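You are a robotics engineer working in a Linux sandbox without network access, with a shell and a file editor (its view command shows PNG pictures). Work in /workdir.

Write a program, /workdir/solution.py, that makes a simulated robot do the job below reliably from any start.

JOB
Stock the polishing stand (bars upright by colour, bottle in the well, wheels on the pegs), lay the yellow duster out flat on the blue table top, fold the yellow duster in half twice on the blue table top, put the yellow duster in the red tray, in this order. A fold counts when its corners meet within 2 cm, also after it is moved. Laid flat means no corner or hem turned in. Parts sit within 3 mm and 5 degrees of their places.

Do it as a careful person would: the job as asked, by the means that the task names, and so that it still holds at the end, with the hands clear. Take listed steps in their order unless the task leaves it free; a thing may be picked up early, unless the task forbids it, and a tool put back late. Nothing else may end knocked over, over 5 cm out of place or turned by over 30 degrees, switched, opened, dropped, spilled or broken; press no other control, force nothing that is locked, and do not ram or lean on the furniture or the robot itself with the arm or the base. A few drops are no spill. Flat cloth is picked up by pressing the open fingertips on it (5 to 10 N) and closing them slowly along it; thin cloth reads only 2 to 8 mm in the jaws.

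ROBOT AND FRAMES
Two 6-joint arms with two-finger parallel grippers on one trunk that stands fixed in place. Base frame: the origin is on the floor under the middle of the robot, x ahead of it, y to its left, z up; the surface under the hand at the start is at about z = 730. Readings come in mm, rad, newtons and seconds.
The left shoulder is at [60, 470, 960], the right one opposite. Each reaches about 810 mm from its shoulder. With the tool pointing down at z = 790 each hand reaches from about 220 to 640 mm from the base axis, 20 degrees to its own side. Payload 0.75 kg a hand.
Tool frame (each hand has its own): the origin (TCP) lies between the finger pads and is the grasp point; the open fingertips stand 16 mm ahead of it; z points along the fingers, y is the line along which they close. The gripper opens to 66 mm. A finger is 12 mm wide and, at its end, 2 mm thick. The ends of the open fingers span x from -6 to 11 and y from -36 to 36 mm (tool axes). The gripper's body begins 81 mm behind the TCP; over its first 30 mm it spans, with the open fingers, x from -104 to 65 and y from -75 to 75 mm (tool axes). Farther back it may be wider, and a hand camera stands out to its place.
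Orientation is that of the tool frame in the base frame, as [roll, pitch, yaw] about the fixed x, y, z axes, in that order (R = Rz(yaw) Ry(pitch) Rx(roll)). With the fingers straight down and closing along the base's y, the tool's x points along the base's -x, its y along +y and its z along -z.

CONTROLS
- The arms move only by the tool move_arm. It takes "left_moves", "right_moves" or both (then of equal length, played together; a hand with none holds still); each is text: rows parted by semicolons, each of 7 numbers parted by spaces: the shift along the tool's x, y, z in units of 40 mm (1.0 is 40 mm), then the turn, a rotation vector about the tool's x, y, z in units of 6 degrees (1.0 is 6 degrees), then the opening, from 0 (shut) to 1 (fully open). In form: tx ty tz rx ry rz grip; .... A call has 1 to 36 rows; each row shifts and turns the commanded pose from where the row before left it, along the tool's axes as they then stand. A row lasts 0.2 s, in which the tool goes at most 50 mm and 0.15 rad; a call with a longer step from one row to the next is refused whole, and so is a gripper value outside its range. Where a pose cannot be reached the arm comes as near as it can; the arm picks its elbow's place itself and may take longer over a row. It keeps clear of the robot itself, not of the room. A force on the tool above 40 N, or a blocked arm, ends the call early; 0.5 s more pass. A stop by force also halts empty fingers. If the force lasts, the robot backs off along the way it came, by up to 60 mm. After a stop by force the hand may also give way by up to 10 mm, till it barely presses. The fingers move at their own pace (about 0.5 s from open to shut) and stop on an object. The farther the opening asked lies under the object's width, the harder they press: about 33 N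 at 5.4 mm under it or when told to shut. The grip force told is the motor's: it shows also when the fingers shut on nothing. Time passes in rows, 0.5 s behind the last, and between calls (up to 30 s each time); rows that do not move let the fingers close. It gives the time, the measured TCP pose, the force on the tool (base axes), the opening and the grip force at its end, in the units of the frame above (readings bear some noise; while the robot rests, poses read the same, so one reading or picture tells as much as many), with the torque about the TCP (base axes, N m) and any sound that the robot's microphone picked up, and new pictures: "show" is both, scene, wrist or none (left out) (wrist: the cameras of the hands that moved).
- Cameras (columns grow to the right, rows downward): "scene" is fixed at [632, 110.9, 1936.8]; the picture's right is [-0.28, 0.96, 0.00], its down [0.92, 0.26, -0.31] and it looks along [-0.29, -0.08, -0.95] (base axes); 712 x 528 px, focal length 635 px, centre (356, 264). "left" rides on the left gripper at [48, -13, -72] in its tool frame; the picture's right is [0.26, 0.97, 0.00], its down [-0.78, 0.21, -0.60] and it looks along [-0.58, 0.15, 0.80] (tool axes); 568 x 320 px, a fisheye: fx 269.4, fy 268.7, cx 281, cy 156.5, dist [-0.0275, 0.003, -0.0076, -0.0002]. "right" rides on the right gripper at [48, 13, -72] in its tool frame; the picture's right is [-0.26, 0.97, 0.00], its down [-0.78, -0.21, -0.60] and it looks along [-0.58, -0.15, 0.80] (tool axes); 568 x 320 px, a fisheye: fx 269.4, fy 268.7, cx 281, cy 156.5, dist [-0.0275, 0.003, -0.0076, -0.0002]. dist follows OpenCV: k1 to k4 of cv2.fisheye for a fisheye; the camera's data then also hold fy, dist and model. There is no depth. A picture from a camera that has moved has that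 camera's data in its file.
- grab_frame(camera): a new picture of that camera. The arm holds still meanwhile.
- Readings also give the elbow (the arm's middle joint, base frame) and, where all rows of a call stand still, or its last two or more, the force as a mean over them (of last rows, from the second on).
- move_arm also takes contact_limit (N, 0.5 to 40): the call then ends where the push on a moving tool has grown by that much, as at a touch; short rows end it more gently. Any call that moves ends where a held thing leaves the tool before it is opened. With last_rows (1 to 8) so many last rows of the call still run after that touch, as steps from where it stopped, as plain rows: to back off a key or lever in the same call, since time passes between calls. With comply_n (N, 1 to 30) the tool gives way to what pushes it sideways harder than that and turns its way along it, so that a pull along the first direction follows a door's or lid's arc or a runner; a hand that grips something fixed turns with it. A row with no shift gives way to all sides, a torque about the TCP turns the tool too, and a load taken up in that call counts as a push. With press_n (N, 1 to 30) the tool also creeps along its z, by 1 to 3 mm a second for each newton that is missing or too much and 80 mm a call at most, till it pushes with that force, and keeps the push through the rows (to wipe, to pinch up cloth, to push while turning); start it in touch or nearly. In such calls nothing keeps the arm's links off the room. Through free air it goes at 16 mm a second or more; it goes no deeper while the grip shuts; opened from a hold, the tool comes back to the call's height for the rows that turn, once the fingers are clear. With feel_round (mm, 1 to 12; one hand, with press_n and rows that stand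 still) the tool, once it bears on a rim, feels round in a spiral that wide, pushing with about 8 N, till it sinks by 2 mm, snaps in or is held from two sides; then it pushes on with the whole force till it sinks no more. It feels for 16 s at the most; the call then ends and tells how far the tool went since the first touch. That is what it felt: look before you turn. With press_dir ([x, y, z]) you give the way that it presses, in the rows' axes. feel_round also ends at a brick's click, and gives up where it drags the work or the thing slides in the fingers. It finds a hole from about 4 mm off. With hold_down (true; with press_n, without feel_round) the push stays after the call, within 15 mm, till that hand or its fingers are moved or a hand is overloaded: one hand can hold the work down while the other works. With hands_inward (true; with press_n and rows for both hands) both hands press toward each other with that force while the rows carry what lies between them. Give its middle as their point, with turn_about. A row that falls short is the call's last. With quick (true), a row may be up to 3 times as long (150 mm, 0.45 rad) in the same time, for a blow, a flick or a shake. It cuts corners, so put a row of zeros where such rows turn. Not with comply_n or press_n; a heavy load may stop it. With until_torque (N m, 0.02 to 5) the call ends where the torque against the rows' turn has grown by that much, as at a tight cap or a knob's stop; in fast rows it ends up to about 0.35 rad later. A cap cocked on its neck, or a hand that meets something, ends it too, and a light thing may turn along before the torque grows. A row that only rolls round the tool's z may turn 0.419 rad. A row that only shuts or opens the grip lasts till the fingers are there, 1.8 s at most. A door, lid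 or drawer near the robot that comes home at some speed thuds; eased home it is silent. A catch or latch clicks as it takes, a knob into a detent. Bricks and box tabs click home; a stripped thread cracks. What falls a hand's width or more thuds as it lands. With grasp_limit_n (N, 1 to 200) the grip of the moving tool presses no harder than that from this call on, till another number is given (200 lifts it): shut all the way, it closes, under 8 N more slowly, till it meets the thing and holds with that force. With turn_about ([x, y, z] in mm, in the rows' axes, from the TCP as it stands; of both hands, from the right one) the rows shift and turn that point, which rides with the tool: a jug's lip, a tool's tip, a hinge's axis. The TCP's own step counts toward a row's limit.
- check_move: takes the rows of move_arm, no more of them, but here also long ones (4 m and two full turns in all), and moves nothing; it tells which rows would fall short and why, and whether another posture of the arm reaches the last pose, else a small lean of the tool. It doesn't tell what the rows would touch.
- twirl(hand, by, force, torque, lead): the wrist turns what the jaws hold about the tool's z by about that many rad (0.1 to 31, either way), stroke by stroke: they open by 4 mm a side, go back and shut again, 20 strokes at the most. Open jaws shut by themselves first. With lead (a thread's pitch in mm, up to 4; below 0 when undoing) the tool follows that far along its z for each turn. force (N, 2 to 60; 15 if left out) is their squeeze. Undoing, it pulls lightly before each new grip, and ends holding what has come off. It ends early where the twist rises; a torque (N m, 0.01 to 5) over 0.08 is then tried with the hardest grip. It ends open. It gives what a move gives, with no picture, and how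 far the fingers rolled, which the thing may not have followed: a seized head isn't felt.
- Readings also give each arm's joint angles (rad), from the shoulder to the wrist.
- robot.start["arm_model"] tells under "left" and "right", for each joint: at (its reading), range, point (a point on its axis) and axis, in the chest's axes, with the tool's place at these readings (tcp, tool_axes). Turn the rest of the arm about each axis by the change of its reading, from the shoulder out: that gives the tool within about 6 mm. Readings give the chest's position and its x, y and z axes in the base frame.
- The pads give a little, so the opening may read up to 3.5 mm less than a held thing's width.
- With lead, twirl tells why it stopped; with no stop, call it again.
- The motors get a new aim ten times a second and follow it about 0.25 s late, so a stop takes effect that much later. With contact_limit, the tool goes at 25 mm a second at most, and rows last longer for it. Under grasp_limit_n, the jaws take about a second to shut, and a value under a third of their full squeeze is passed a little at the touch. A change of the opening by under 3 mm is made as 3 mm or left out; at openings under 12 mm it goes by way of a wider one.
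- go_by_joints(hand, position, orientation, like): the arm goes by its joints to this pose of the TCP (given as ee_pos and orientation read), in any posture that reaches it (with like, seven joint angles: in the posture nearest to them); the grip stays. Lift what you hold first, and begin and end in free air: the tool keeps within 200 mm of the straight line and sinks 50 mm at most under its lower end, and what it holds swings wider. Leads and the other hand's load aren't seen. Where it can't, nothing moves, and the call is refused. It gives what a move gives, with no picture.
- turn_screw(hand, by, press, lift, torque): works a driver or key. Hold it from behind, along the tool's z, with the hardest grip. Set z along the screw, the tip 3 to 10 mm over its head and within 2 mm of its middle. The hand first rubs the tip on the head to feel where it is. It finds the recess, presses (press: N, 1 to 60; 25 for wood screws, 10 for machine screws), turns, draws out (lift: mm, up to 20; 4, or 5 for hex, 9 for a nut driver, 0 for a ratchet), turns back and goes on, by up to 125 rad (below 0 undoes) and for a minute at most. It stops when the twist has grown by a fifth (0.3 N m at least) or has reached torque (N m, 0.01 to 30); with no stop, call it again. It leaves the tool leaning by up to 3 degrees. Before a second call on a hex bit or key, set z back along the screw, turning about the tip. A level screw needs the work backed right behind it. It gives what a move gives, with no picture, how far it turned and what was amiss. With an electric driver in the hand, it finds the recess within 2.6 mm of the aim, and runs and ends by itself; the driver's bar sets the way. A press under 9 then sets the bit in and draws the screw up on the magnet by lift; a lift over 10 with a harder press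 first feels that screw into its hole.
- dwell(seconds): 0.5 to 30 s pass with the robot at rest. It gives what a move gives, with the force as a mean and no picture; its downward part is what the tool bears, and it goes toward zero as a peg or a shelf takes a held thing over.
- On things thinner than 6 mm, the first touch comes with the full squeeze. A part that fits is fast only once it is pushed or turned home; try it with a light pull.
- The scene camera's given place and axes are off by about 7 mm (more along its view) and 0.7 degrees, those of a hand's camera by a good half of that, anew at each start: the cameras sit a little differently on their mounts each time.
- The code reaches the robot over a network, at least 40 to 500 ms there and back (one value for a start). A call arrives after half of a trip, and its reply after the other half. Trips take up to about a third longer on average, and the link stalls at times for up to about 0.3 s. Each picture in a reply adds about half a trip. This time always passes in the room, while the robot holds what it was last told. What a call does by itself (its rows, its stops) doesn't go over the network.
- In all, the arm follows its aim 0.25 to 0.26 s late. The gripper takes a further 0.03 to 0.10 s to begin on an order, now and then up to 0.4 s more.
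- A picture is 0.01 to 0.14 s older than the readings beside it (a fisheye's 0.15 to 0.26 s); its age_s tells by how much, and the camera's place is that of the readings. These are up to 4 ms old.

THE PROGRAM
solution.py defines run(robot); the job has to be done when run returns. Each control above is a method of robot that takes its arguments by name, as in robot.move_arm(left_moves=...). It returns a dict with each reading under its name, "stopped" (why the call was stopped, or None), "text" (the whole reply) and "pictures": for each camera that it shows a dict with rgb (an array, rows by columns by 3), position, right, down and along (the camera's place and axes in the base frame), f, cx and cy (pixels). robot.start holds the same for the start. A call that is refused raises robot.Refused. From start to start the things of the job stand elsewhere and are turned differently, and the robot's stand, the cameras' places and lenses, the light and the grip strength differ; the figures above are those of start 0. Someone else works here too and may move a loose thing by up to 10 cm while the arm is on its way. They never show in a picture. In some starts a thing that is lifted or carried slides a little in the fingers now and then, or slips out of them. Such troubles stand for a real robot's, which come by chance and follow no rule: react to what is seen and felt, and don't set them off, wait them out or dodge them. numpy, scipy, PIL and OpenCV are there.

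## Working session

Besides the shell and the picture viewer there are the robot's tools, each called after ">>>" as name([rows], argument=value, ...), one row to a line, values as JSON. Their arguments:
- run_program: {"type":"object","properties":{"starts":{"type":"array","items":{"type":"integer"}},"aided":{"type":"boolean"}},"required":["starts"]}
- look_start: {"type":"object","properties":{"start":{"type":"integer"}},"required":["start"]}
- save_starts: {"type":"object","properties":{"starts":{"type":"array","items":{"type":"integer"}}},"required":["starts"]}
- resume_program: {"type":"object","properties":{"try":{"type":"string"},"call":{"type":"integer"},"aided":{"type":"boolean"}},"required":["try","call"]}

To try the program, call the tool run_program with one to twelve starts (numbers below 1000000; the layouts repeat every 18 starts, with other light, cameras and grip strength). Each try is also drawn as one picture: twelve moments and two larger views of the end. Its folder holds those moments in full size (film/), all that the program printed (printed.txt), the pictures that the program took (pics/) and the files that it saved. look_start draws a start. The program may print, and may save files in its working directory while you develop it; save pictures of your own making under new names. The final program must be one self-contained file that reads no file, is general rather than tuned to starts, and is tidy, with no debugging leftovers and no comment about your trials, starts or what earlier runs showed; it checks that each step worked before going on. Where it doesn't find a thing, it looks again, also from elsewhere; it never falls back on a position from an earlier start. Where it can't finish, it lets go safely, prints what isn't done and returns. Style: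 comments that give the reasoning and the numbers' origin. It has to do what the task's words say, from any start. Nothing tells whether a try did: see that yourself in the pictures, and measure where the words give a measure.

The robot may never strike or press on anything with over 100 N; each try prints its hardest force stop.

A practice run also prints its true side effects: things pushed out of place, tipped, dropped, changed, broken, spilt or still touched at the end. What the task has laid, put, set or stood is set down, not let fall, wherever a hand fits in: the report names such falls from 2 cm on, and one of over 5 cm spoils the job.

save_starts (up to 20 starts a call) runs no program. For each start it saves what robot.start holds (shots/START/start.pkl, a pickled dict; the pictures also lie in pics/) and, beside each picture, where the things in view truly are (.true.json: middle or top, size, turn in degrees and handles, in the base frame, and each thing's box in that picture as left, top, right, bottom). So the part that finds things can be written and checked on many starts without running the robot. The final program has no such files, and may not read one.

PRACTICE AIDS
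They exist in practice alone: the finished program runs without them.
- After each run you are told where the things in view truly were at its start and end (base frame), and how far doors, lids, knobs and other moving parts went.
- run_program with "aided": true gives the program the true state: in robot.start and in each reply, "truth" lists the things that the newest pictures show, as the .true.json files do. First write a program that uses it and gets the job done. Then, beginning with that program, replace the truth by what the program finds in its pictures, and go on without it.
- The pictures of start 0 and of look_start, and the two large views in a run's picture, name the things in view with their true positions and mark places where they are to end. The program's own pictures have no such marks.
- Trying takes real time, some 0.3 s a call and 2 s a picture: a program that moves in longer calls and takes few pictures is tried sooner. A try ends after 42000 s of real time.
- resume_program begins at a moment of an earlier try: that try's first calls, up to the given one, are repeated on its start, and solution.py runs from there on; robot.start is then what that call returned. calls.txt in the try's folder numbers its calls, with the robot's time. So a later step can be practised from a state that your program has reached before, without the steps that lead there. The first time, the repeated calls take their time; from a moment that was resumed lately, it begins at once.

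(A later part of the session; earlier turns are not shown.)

```bash
cd /workdir/sim && python3 - <<'E'
s=open('cl.py').read()
s=s.replace("imp='0.95 0.9999 0.0006'","imp='0.95 0.99 0.001'").replace("fref=0.005,cref=0.006","fref=0.004,cref=0.005")
s=s.replace("""            if n in s.push: F[2]=-s.push[n]-200*d.qvel[v+2]
""","""            s.frames[n]=d.qpos[q:q+3],M,d.qpos[q+7]
""").replace("s.push={}\n    def X","s.pins={}; s.frames={}\n    def X").replace("; s.push={}","; s.pins={}")
s=s.replace("(w if w>0 else -0.006)","w")
s=s.replace("""        mujoco.mj_step(s.m,d)
""","""        for n,(vs,W,Wi,local,sides) in s.pins.items():
            p,M,h=s.frames[n]; Q=d.qpos[:3*N*N].reshape(-1,3); V=d.qvel[:3*N*N].reshape(-1,3)
            dx=Wi@((local+np.outer(sides*h,(0,1,0)))@M.T+p-W@(s.x0[vs]+Q[vs])); dx*=0.8*np.minimum(1,0.002/(np.linalg.norm(dx,axis=1,keepdims=True)+1e-9))
            Q[vs]+=dx*0.3; V[vs]+=dx/s.P['dt']
        mujoco.mj_step(s.m,d)
    def fix(s,n,items):
        if not items: s.pins.pop(n,None); return
        vs=np.unique([s.tri[t] for t,*_ in items]); W=np.zeros((len(items),len(vs)))
        for i,(t,b,_,_) in enumerate(items): W[i,np.searchsorted(vs,s.tri[t])]=b
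        s.pins[n]=vs,W,W.T@np.linalg.inv(W@W.T+0.02*np.eye(len(W))),np.array([i[2] for i in items])/1000,np.array([i[3] for i in items],float)
    def cast(s,o,u):
        \"\"\"(distance, triangle, weights) of the layers on a line\"\"\"
        T=s.X()[s.tri]; A=np.stack([T[:,1]-T[:,0],T[:,2]-T[:,0],np.tile(-u,(len(T),1))],2); ok=np.abs(np.linalg.det(A))>1; A[~ok]=np.eye(3)
        r=np.linalg.solve(A,(o-T[:,0])[...,None])[...,0]; hit=ok&(r[:,0]>=0)&(r[:,1]>=0)&(r[:,:2].sum(1)<1)
        return sorted([(r[t,2],t,(1-r[t,0]-r[t,1],r[t,0],r[t,1])) for t in np.flatnonzero(hit)],key=lambda h:h[0])
    def under(s,n,p,R,w):
        out=[]
        for side in (1,-1):
            for x in (-1.4,8.2):
                o=p+R@(x,side*(w/2+1),16); o[2]=0; out.append((side,o,s.cast(o,np.array([0,0,1.]))))
        return out
    def clamp(s,n):
        p,R,w=s.hand(n); items=[]; layers=0
        for x,z in ((-1.4,14),(8.2,14),(3.4,6),(3.4,-2)):
            hits=[h for h in s.cast(p+R@(x,0,z),R[:,1]) if abs(h[0])<w/2+3]; layers=max(layers,len(hits))
            items+=[(t,b,(x,(i-(len(hits)-1)/2)*2.4,z),0) for i,(_,t,b) in enumerate(hits)]
        s.fix(n,items); return layers
""")
s=s[:s.index("if __name__")]
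open('cl.py','w').write(s)
open('rig.py','w').write('''"""the program's own motions on the model"""
from cl import *
from dry import *
import lib,dry
Z=np.array([0,0,730.])
def cloth_truth(*a): pass
lib.cloth_truth=cloth_truth
def outline(X,tri):
    im=np.zeros((1000,900),np.uint8)
    for t in tri: cv2.fillConvexPoly(im,np.rint((X[t,:2]+(0,300))*8).astype(np.int32),1,shift=3)
    P=gaussian_filter1d(max(cv2.findContours(im,cv2.RETR_EXTERNAL,cv2.CHAIN_APPROX_NONE)[0],key=len)[:,0]-(0,300.),2.0,axis=0,mode='wrap')
    if cross(P,np.roll(P,-1,0)).sum()<0: P=P[::-1]
    c=Cloth.__new__(Cloth); a=np.r_[0,np.cumsum(norm(P-np.roll(P,-1,0)))]
    c.outline=np.array([np.interp(np.arange(0,a[-1],STEP),a[:-1],x) for x in P.T]).T; c.area=cross(P,np.roll(P,-1,0)).sum()/2
    c.middle=mask_pixels(im).mean(0)-(0,300); c.free=np.ones(len(c.outline),bool); return c
def draw(s,X=None,az=35,el=28,scale=1.5,centre=None,size=(420,300),hands=True):
    X=s.X() if X is None else X; c=(X.min(0)+X.max(0))/2 if centre is None else centre; e=np.array([np.cos(az*DEG)*np.cos(el*DEG),np.sin(az*DEG)*np.cos(el*DEG),np.sin(el*DEG)]); r=unit(np.cross(UP,e)); u=np.cross(e,r)
    pr=lambda P:np.c_[(P-c)@r*scale+size[0]/2,-(P-c)@u*scale+size[1]/2,(P-c)@e]; V=pr(X); im=np.full((size[1],size[0],3),(120,140,170),np.uint8); zb=np.full(im.shape[:2],-1e9); L=unit(np.array([.3,-.4,.85]))
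    for t in s.tri:
        A=V[t]; x0,y0=np.floor(A[:,:2].min(0)).astype(int).clip(0); x1,y1=np.minimum(np.ceil(A[:,:2].max(0)).astype(int)+1,size); M=np.c_[A[:,:2],np.ones(3)]
        if x1<=x0 or y1<=y0 or abs(np.linalg.det(M))<1: continue
        yy,xx=np.mgrid[y0:y1,x0:x1]; b=np.dstack([xx,yy,np.ones_like(xx)])@np.linalg.inv(M); z=b@A[:,2]; m=(b.min(2)>=-1e-6)&(z>zb[y0:y1,x0:x1])
        n=unit(np.cross(X[t[1]]-X[t[0]],X[t[2]]-X[t[0]])); col=np.array((250,215,60) if n@e>0 else (250,150,70))*(0.62+0.38*(n@L)*np.sign(n@e))
        zb[y0:y1,x0:x1][m]=z[m]; im[y0:y1,x0:x1][m]=(col*np.where(b.min(2)[m]<0.025,0.8,1)[:,None]).astype(np.uint8)
    for k,i in enumerate([0,N*(N-1),N*N-1,N-1]): q=tuple(V[i,:2].astype(int).tolist()); cv2.circle(im,q,2,(255,0,255),-1); cv2.putText(im,str(k),(q[0]+3,q[1]),0,.35,(120,0,120),1)
    for n in s.aim if hands else ():
        p,R,w=s.hand(n)
        for side in (1,-1): cv2.polylines(im,[pr(p+np.array([(-9,side*w/2,-24),(-1.4,side*w/2,16),(8.2,side*w/2,16),(14,side*w/2,-24)])@R.T)[:,:2].astype(np.int32)],False,(0,0,0),1)
    return im
class Rig:
    def __init__(r,ck='109_start54/ck236.pkl',**k):
        w=r.w=restore('/workdir/runs/'+ck); s=r.s=Sim(tray=w.tray.p[:2],**k); r.held={}; r.film=[]; r.every=0; r.count=0; r.view={}
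        w.play=r.play; w.hold_still=r.still; w.press=r.press; w.fly=r.fly; w.park=r.park; w.duster=lambda h=0: outline(s.X(),s.tri); w.look=lambda *a:None; w.rig=r
    def flat(r,turn=0,yaw=0.,shift=(0,0),seed=0,noise=0.):
        s=r.s; s.setX(s.x0*1000@rot_z(turn*np.pi/2+yaw).T+(*(r.w.bed+shift),1.3)); s.rest=np.random.default_rng(seed).normal(0,noise*DEG,len(s.rest)); s.th[:]=0; r.park(); s.row({},0.3)
    def snap(r,**k): r.film.append(draw(r.s,**{**r.view,**k}))
    def park(r,*arms):
        for a in arms or r.w.arms: r.s.put(a.name,np.array([0,1000. if a.name=='left' else -1000,500]),DOWN,66); a.width=a.opening=66; r.s.pins.pop(a.name,None); r.held.pop(a.name,None)
    def fly(r,arm,goal,opening=None,**k):
        arm.width=arm.opening=arm.opening if opening is None else opening; r.s.put(arm.name,goal.p-Z,goal.R,arm.width); arm.read_q=arm.solve(goal)-arm.offset
    def press(r,arm,force,way):
        s,n,P=r.s,arm.name,arm.pose; w=s.hand(n)[2]; U=s.under(n,P.p-Z,P.R,w); tipz=[(P.p-Z+P.R@(x,side*(w/2+1),16))[2] for side in (1,-1) for x in (-1.4,8.2)]
        if n in r.held: U=[(side,o,[h for h in hits if h[0]<z+1]) for (side,o,hits),z in zip(U,tipz)]
        gaps=np.array([z-(1+1.5*len(h) if h else 0) for z,(_,_,h) in zip(tipz,U)]); P=P.raised(-gaps.min()); gaps-=gaps.min()
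        items=[(t,b,P.R.T@(o+(0,0,1.2+1.9*i)-P.p+Z)-(0,side*w/2,0),side) for k,(side,o,hits) in enumerate(U) if gaps[k//2*2:k//2*2+2].min()<1.6 for i,(_,t,b) in enumerate(hits) if r.all_layers or i==len(hits)-1]
        s.row({n:(P.p-Z,P.R,s.aim[n][2]*1000)},0.15); s.fix(n,items); s.row({},0.1); arm.read_q=arm.solve(P)-arm.offset; r.held.pop(n,None)
    all_layers=True
    def still(r,openings,rows=1,**o): r.play({a:[a.pose]*rows for a in openings},{a:np.resize(v,rows) for a,v in openings.items()},pressing=True)
    def play(r,paths,openings=None,pressing=False,**o):
        s=r.s; count=max(map(len,paths.values()))
        for a in paths:
            if not pressing and a.name not in r.held: s.pins.pop(a.name,None)
        for i in range(count):
            goals={}; shut=[]
            for a,path in paths.items():
                P=path[min(i,len(path)-1)]; ws=np.atleast_1d((openings or {}).get(a,a.opening)); wd=ws[min(i,len(ws)-1)]; n=a.name
                if wd>0 and n in r.held: r.held.pop(n); s.pins.pop(n,None)
                if wd==0 and a.opening>0: shut.append(a)
                a.opening=wd; a.width=wd if n not in r.held else a.width; goals[n]=(P.p-Z,P.R,8. if a in shut else r.held.get(n,wd)); a.read_q=a.solve(P)-a.offset
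            idle=not s.pins and np.abs(s.d.qvel[:507]).max()<0.03 and all(g[0][2]-25>s.X()[:,2].max() and s.hand(n)[0][2]-25>s.X()[:,2].max() for n,g in goals.items())
            if idle:
                for n,g in goals.items(): s.put(n,*g)
                continue
            s.row(goals)
            for a in shut:
                k=s.clamp(a.name); a.width=1+1.3*k if k else 0; r.held[a.name]=2.5*k+0.5; s.aim[a.name][2]=r.held[a.name]/1000
            r.count+=1
            if r.every and r.count%r.every==0: r.snap()
    def report(r,tag=''):
        r.park(); r.s.row({},0.4); c=r.w.duster(); m,ahead,size=c.frame(); C=r.s.corners(); local=np.c_[(C[:,:2]-m)@np.array([ahead,left_of(ahead)]).T,C[:,2]]
        g=[(round(norm(C[i]-C[j])),round(norm((C[i]-C[j])[:2]))) for i in range(4) for j in range(i) if norm(C[i]-C[j])<120]
        print('=',tag,np.round(local).astype(int).tolist(),'top',round(r.s.X()[:,2].max()),'GAP',g if len(g)<3 else np.max(g,0),np.round(size),'t %.0f'%(time.time()-T0),flush=True); return c
T0=time.time()
''')
open('e1.py','w').write('''from rig import *
k=eval(sys.argv[1]); r=Rig(**k); w=r.w; r.flat(); c=r.report(); r.view=dict(scale=1.1); r.every=6
w.fold_across(c); c=r.report('f1'); r.snap(); r.every=4; r.view={}
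w.fold_along(c); c=r.report('f2'); r.snap(scale=2)
show(r.film,4,1,out='/workdir/v/%s.png'%sys.argv[2])
''')
E
export OMP_NUM_THREADS=1 OPENBLAS_NUM_THREADS=1; (python3 e1.py "{}" a & python3 e1.py "dict(eq='vert')" b; wait) 2>&1 | grep -v '^$' | cut -c1-220
```

```text
=  [[-146, -146, 1], [147, -146, 1], [146, 146, 1], [-146, 146, 1]] top 5 GAP [] [292. 292.] t 1
=  [[-147, -146, 1], [147, -147, 1], [145, 145, 2], [-147, 147, 1]] top 3 GAP [] [292. 292.] t 1
   pinched both 0 3.60
Traceback (most recent call last):
  File "/workdir/sim/e1.py", line 3, in <module>
    w.fold_across(c); c=r.report('f1'); r.snap(); r.every=4; r.view={}
    ~~~~~~~~~~~~~^^^
  File "/workdir/dev/lib.py", line 2354, in fold_across
    apart = self.pinch_both(*pair[1:], SPINE_SPAN, together=True) + 4 + np.clip(0.7 * (SIDE - width), 0, 6)
            ~~~~~~~~~~~~~~~^^^^^^^^^^^^^^^^^^^^^^^^^^^^^^^^^^^^^^
  File "/workdir/dev/lib.py", line 1972, in pinch_both
    self.check_hold(*self.arms)
    ~~~~~~~~~~~~~~~^^^^^^^^^^^^
  File "/workdir/dev/lib.py", line 1914, in check_hold
    raise Lost
lib.Lost
   pinched both 0 0
Traceback (most recent call last):
  File "/workdir/sim/e1.py", line 3, in <module>
    w.fold_across(c); c=r.report('f1'); r.snap(); r.every=4; r.view={}
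    ~~~~~~~~~~~~~^^^
  File "/workdir/dev/lib.py", line 2354, in fold_across
    apart = self.pinch_both(*pair[1:], SPINE_SPAN, together=True) + 4 + np.clip(0.7 * (SIDE - width), 0, 6)
            ~~~~~~~~~~~~~~~^^^^^^^^^^^^^^^^^^^^^^^^^^^^^^^^^^^^^^
  File "/workdir/dev/lib.py", line 1972, in pinch_both
    self.check_hold(*self.arms)
    ~~~~~~~~~~~~~~~^^^^^^^^^^^^
  File "/workdir/dev/lib.py", line 1914, in check_hold
    raise Lost
lib.Lost
```

View /workdir/v/a.png

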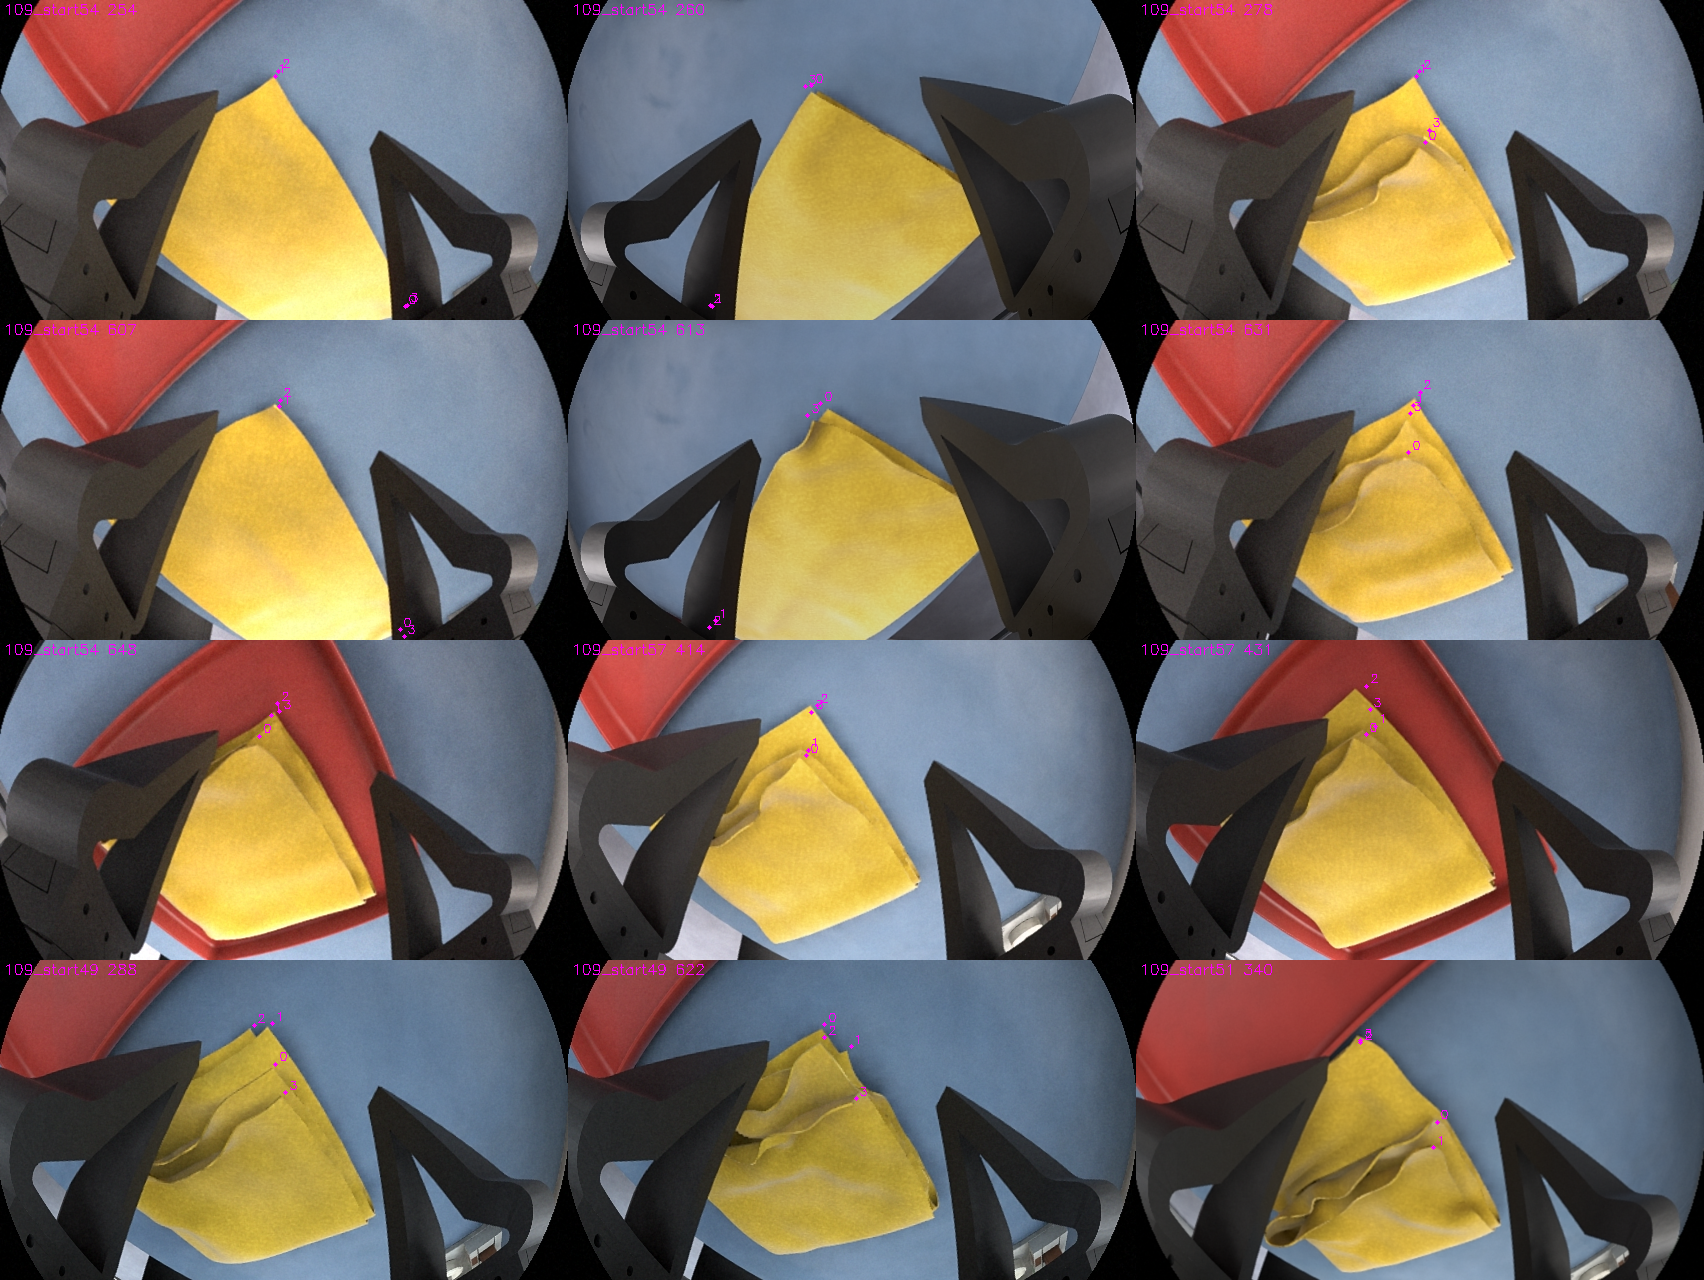

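```bash
cd /workdir/sim && cat > e0.py <<'E'
from rig import *
for k in eval(sys.argv[1]):
    r=Rig(**k); r.flat(); s=r.s; o=[]
    for i in range(8): s.step(); o.append((s.d.ncon,int(s.d.solver_niter[0])))
    print(k,o,s.X()[:,2].min(),s.X()[:,2].max(),np.abs(s.d.qvel[:507]).max())
E
python3 e0.py "[{},dict(c=1),dict(it=200)]"
```

```text
{} [(50, 40), (50, 40), (50, 40), (50, 40), (50, 40), (50, 40), (50, 40), (50, 40)] -1.1855417559552481 4.350286363865282 0.3935788386724451
{'c': 1} [(50, 40), (50, 40), (50, 40), (50, 40), (50, 40), (50, 40), (50, 40), (50, 40)] -0.14651759109790682 10.227546384224357 0.2551182595484928
{'it': 200} [(50, 147), (50, 146), (50, 200), (50, 200), (50, 188), (50, 155), (50, 153), (50, 160)] -1.5078172073069147 1.2641044587566261 0.21844057034003053
```

```bash
cd /workdir/sim && cp cl.py cl_mj.py && python3 - <<'E'
old=open('cl_mj.py').read()
tail=old[old.index("    def cast("):old.index("    grip=30")]
open('cl.py','w').write('''"""my own rough model of the duster (numpy, guessed parameters) and two floating hands; mm, vertex mass 1"""
import os; os.environ['OMP_NUM_THREADS']=os.environ['OPENBLAS_NUM_THREADS']='1'
import sys; sys.path.insert(0,'/workdir/dev')
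import numpy as np, time, cv2, scipy.sparse as sp
from scipy.spatial.transform import Rotation
N=13; NV=N*N; G=9810.
def cr(u,v): return u[:,[1,2,0]]*v[:,[2,0,1]]-u[:,[2,0,1]]*v[:,[1,2,0]]
def dot(u,v): return np.einsum('ij,ij->i',u,v)
FV=np.array([(x,side*out,16-up) for side in (1,-1) for up in (0,60) for x in (-1.4-0.19*up,8.2+0.15*up) for out in (0,2+0.45*up)]); FS=np.repeat([1,-1],8)
FQ=[(0,1,3,2),(0,2,6,4),(1,3,7,5),(0,1,5,4),(2,3,7,6)]
FT=np.array([t for a,b,c,d in FQ for t in ((a,b,c),(a,c,d))]); FE=np.array([(0,1),(1,3),(3,2),(2,0),(0,4),(1,5),(2,6),(3,7)])
DEF=dict(dt=0.0008,mut=0.4,muc=0.5,muf=1.0,c=22.,yld=45.,tray=(400,425),ks=0.25,kd=0.25,kc=1.,air=0.5,thick=2.5)
class Sim:
    def __init__(s,**k):
        P=s.P={**DEF,**k}; h=292/(N-1); g=(np.arange(N)-6)*h; s.x0=np.array([(x,y,0) for x in g for y in g])/1000
        s.tri=np.array([t for i in range(N-1) for j in range(N-1) for a in [i*N+j] for t in ((a,a+N,a+N+1),(a,a+N+1,a+1))]); E={}
        for t in s.tri:
            for i in range(3): E[t[i],t[(i+1)%3]]=t[(i+2)%3]
        s.H=np.array([(a,b,c,E[b,a]) for (a,b),c in E.items() if a<b and (b,a) in E]); s.E=np.array(sorted({tuple(sorted(e)) for e in E})); ne=len(s.E)
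        s.D=sp.csr_matrix((np.tile([-1.,1],ne),s.E.ravel(),np.arange(ne+1)*2),(ne,NV)); s.DT=s.D.T.tocsr(); s.L0=np.linalg.norm(s.D@s.x0,axis=1)*1000; s.L=s.L0.copy()
        s.ke=np.where(s.L0>h*1.1,P['kd'],P['ks'])
        L=np.linalg.norm(s.x0[s.H[:,0]]-s.x0[s.H[:,1]],axis=1)*1000; s.k=P['c']**3*G/h**2*L*L/(h*h)*2*P['dt']**2; s.rest=np.zeros(len(L)); s.th=np.zeros(len(L)); s.idx=(s.H.T[:,:,None]*3+np.arange(3)).ravel()
        tx,ty=P['tray']; rim=np.array([(tx+a*102.5,ty+b*102.5,z) for z in (-5,24) for a,b in ((1,1),(-1,1),(-1,-1),(1,-1))]); o=NV+32
        s.x=np.vstack([s.x0*1000,np.zeros((32,3)),rim]); s.v=np.zeros_like(s.x)      # v: mm per step
        s.AT=np.vstack([s.tri,*[FT+NV+8*i for i in range(4)],[(o+a,o+b,o+c) for i in range(4) for j in [(i+1)%4] for a,b,c in ((i,j,j+4),(i,j+4,i+4))]])
        s.AE=np.vstack([s.E,*[FE+NV+8*i for i in range(4)],[(o+4+i,o+4+(i+1)%4) for i in range(4)]]); V=np.arange(len(s.x))
        s.okVT=~(V[:,None,None]==s.AT).any(2)&((V[:,None]<NV)|(s.AT[:,0]<NV))
        s.okEE=~(s.E[:,None,:,None]==s.AE[None,:,None,:]).any((2,3))&(np.arange(ne)[:,None]<np.arange(len(s.AE)))
        s.aim={}; s.pins={}; s.ids=np.zeros(0,int); s.n=s.T=np.zeros((0,3)); s.xb=None; s.count=0; s.TT=np.zeros((NV,2)); s.fb=0
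        for n,y in (('left',1),('right',-1)): s.put(n,np.array([0,1000.*y,500]),np.eye(3),66)
    def X(s): return s.x[:NV].copy()
    def setX(s,X): s.x[:NV]=X; s.v[:]=0; s.xb=None; s.L=np.linalg.norm(s.D@X,axis=1)
    def bend(s):
        a,b,c,d=(s.x[s.H[:,i]] for i in range(4)); e=b-a; ca=c-a; da=d-a; n1=cr(e,ca); n2=cr(da,e); l2=dot(e,e); l=np.sqrt(l2)
        th=np.arctan2(dot(cr(n2,n1),e)/l,dot(n1,n2)); dth=(th-s.th+np.pi)%(2*np.pi)-np.pi; s.th=th=s.th+dth
        y=np.radians(s.P['yld']); s.rest=np.clip(s.rest,np.minimum(th,3.1)-y,np.maximum(th,-3.1)+y)
        T=-s.k*(th-s.rest+dth*1.5+6*(th-th.clip(-3.04,3.04)))
        g1=n1*(T*l/np.maximum(dot(n1,n1),5e4))[:,None]; g2=n2*(T*l/np.maximum(dot(n2,n2),5e4))[:,None]; gb=-(dot(ca,e)/l2)[:,None]*g1-(dot(da,e)/l2)[:,None]*g2
        s.fb=np.bincount(s.idx,np.concatenate([-g1-g2-gb,gb,g1,g2]).ravel(),3*NV).reshape(-1,3)-s.v[:NV]*s.P['air']*s.P['dt']; s.fb[:,2]-=G*s.P['dt']**2
    def broad(s):
        x=s.x.astype(np.float32); s.xb=s.x.copy(); m=7; T=x[s.AT]; lo,hi=T.min(1)-m,T.max(1)+m; ok=s.okVT.copy()
        for k in range(3): ok&=(x[:,None,k]>lo[:,k])&(x[:,None,k]<hi[:,k])
        s.vt=np.nonzero(ok); T=x[s.AE]; lo,hi=T.min(1)-m/2,T.max(1)+m/2; ok=s.okEE.copy(); ne=len(s.E)
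        for k in range(3): ok&=(hi[:ne,None,k]>lo[:,k])&(lo[:ne,None,k]<hi[:,k])
        i,j=np.nonzero(ok); a=x[s.E[i,0]]; u=x[s.E[i,1]]-a; c=x[s.AE[j,0]]; w=x[s.AE[j,1]]-c; r=a-c; A,B,C,D,E=dot(u,u),dot(u,w),dot(w,w),dot(u,r),dot(w,r)
        p=((B*E-C*D)/(A*C-B*B+1)).clip(0,1); q=((B*p+E)/C).clip(0,1); p=((B*q-D)/A).clip(0,1); d=r+p[:,None]*u-q[:,None]*w; k=dot(d,d)<m*m; s.ee=i[k],j[k]
    def narrow(s):
        x=s.x
        if s.xb is None or np.abs(x-s.xb).max()>3.5: s.broad()
        i,j=s.vt; t=s.AT[j]; a=x[t[:,0]]; u=x[t[:,1]]-a; w=x[t[:,2]]-a; r=x[i]-a; A,B,C,D,E=dot(u,u),dot(u,w),dot(w,w),dot(u,r),dot(w,r); det=A*C-B*B+1e-6
        p=(C*D-B*E)/det; q=(A*E-B*D)/det; k=np.flatnonzero((p>-.02)&(q>-.02)&(p+q<1.02)); p,q=p[k],q[k]
        I1=np.c_[i[k],t[k]]; W1=np.c_[np.ones(len(k)),p+q-1,-p,-q]; n1=cr(u[k],w[k]); id1=i[k]*1000+j[k]
        i,j=s.ee; a=x[s.E[i,0]]; u=x[s.E[i,1]]-a; c=x[s.AE[j,0]]; w=x[s.AE[j,1]]-c; r=a-c; A,B,C,D,E=dot(u,u),dot(u,w),dot(w,w),dot(u,r),dot(w,r); det=A*C-B*B+1e-6
        p=(B*E-C*D)/det; q=(A*E-B*D)/det; k=np.flatnonzero((p>0)&(p<1)&(q>0)&(q<1)&(det>0.06*A*C)); p,q=p[k],q[k]
        I=np.vstack([I1,np.c_[s.E[i[k]],s.AE[j[k]]]]); W=np.vstack([W1,np.c_[1-p,p,q-1,-q]]); n=np.vstack([n1,cr(u[k],w[k])]); ids=np.r_[id1,1000000+i[k]*1000+j[k]]
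        n/=np.sqrt(dot(n,n))[:,None]+1e-9; gap=dot(n,np.einsum('ij,ijk->ik',W,x[I])); sign=np.sign(gap); T=np.zeros_like(n)
        if len(s.ids):
            at=np.searchsorted(s.ids,ids).clip(0,len(s.ids)-1); old=s.ids[at]==ids; sign[old]=np.sign(dot(s.n[at[old]],n[old])); T[old]=s.T[at[old]]
        gap*=sign; k=(gap<5)&(gap>-2.5); I,W=I[k],W[k]; s.n=(n*sign[:,None])[k]; s.ids=ids[k]; s.T=T[k]; rigid=(I>=NV).any(1)
        s.W=sp.csr_matrix((W.ravel(),I.ravel(),np.arange(len(I)+1)*4),(len(I),len(x))); s.WT=s.W.T
        s.thick=np.where(rigid,1.0,s.P['thick']); s.mu=np.where((I>=NV+32).any(1),s.P['mut'],np.where(rigid,s.P['muf'],s.P['muc']))
        aW=np.abs(W)*(I<NV); load=np.bincount(I.ravel(),(aW*aW.sum(1)[:,None]).ravel(),len(x)); s.kk=np.minimum(0.2,0.9/(load[I].max(1,initial=0)+1e-6))[:,None]
    def step(s):
        P=s.P; x,v=s.x,s.v; s.count+=1
        if s.xb is None or s.count>=s.next: s.narrow(); s.next=s.count+int(np.clip(1.2/(np.abs(v).max()+1e-6),3,24))
        if s.count%3==0: s.bend()
        e=s.D@x[:NV]; L=np.sqrt(dot(e,e)); dl=L-s.L0; f=s.fb-s.DT@(e*((s.ke*np.maximum(dl,dl*P['kc'])+0.08*(L-s.L))/L)[:,None]); s.L=L
        if len(s.ids):
            u=s.W@v; un=dot(u,s.n); pen=s.thick-dot(s.W@x,s.n); Nf=np.maximum(0,pen-0.5*un)*(pen>0); ut=u-un[:,None]*s.n; T=s.T+ut
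            T*=np.minimum(1,s.mu*Nf/(np.sqrt(dot(T,T))+1e-12))[:,None]; f+=(s.WT@(s.kk*(Nf[:,None]*s.n-1.5*T+0.5*s.T)))[:NV]; s.T=T
        pen=1.25-x[:NV,2]; Nf=np.maximum(0,pen-0.7*v[:NV,2])*(pen>0); T=s.TT+v[:NV,:2]; T*=np.minimum(1,P['mut']*Nf/(np.hypot(T[:,0],T[:,1])+1e-12))[:,None]; f[:,2]+=0.25*Nf; f[:,:2]-=0.15*(1.7*T-0.7*s.TT); s.TT=T
        v[:NV]+=f
        for n,(vs,W,Wi,A) in s.pins.items():
            h=s.sl(n); v[vs]+=(Wi@(0.25*(A@x[h]-W@x[vs])+0.6*(A@v[h]-W@v[vs]))).clip(-1.5,1.5)
        x+=v
    def sl(s,n): o=NV+16*(n=='right'); return slice(o,o+16)
    def fix(s,n,items):
        if not items: s.pins.pop(n,None); return
        vs=np.unique([s.tri[t] for t,*_ in items]); W=np.zeros((len(items),len(vs))); A=np.zeros((len(items),16))
        for i,(t,b,loc,side) in enumerate(items):
            W[i,np.searchsorted(vs,s.tri[t])]=b
            for k,sd in enumerate((1,-1)): A[i,8*k:8*k+8]=np.r_[loc,1]@np.linalg.pinv(np.c_[FV[8*k:8*k+8],np.ones(8)])*(0.5 if side==0 else side==sd)
        s.pins[n]=vs,W,W.T@np.linalg.inv(W@W.T+0.05*np.eye(len(W))),A
'''+tail+'''    def hand(s,n): a=s.aim[n]; return a[0]*1000,a[1],a[2]*1000
    def verts(s,p,R,w): return (FV+np.outer(FS*w/2,(0,1,0)))@R.T+p
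    def put(s,n,p,R,w): s.aim[n]=[p/1000,R.copy(),w/1000]; s.x[s.sl(n)]=s.verts(p,R,w); s.v[s.sl(n)]=0; s.xb=None
    def row(s,goals,T=0.2):
        k=int(T/s.P['dt'])
        for n,(p,R,w) in goals.items(): s.aim[n]=[p/1000,R.copy(),w/1000]
        for n in s.aim: s.v[s.sl(n)]=(s.verts(*s.hand(n))-s.x[s.sl(n)])/k
        s.next=0
        for i in range(k): s.step()
        s.v[NV:]=0
    def save(s): return dict(x=s.X(),rest=s.rest.copy(),th=s.th.copy())
    def load(s,S): s.setX(S['x']); s.rest=S['rest'].copy(); s.th=S['th'].copy(); s.pins={}; s.ids=np.zeros(0,int)
    def corners(s): return s.X()[[0,N*(N-1),N*N-1,N-1]]
''')
s=open('rig.py').read().replace("np.abs(s.d.qvel[:507]).max()<0.03","np.abs(s.v).max()<30*s.P['dt']"); open('rig.py','w').write(s)
open('e1.py','w').write('''from rig import *
k=eval(sys.argv[1]); r=Rig(**k); w=r.w; r.flat(noise=3); c=r.report(); r.view=dict(scale=1.1); r.every=8
try:
    w.fold_across(c); c=r.report('f1'); r.snap(); r.every=4; r.view={}
    w.fold_along(c); c=r.report('f2'); r.snap(scale=2)
except Lost: print('lost'); r.snap()
show(r.film,4,1,out='/workdir/v/%s.png'%sys.argv[2])
''')
E
(python3 e1.py "{}" a & python3 e1.py "dict(kd=0.02,kc=0.3)" b; wait) 2>&1 | grep -v '^$' | cut -c1-220
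```

```text
=  [[-146, -146, 1], [146, -146, 1], [146, 146, 1], [-146, 146, 1]] top 1 GAP [] [292. 292.] t 0
=  [[-146, -146, 1], [146, -146, 1], [146, 146, 1], [-146, 146, 1]] top 1 GAP [] [292. 292.] t 0
   pinched both 3.60 3.60
= f1 [[66, -141, 1], [71, -149, 3], [68, 143, 3], [59, 151, 1]] top 24 GAP [(10, 9), (12, 12)] [141. 297.] t 10
   pinched both 3.60 3.60
= f1 [[68, -145, 1], [71, -146, 4], [71, 146, 4], [64, 147, 1]] top 22 GAP [(5, 4), (7, 7)] [142. 293.] t 11
   tab 45.19 [ 31.4 199.3] -0.00
= f2 [[103, 29, 1], [57, 71, 7], [62, 74, 3], [62, 66, 1]] top 44 GAP [62 62] [166. 153.] t 17
   tab 48.73 [ 29.  192.4] -0.00
= f2 [[89, 40, 1], [47, 84, 21], [68, 74, 4], [69, 71, 1]] top 31 GAP [63 60] [154. 148.] t 20
```

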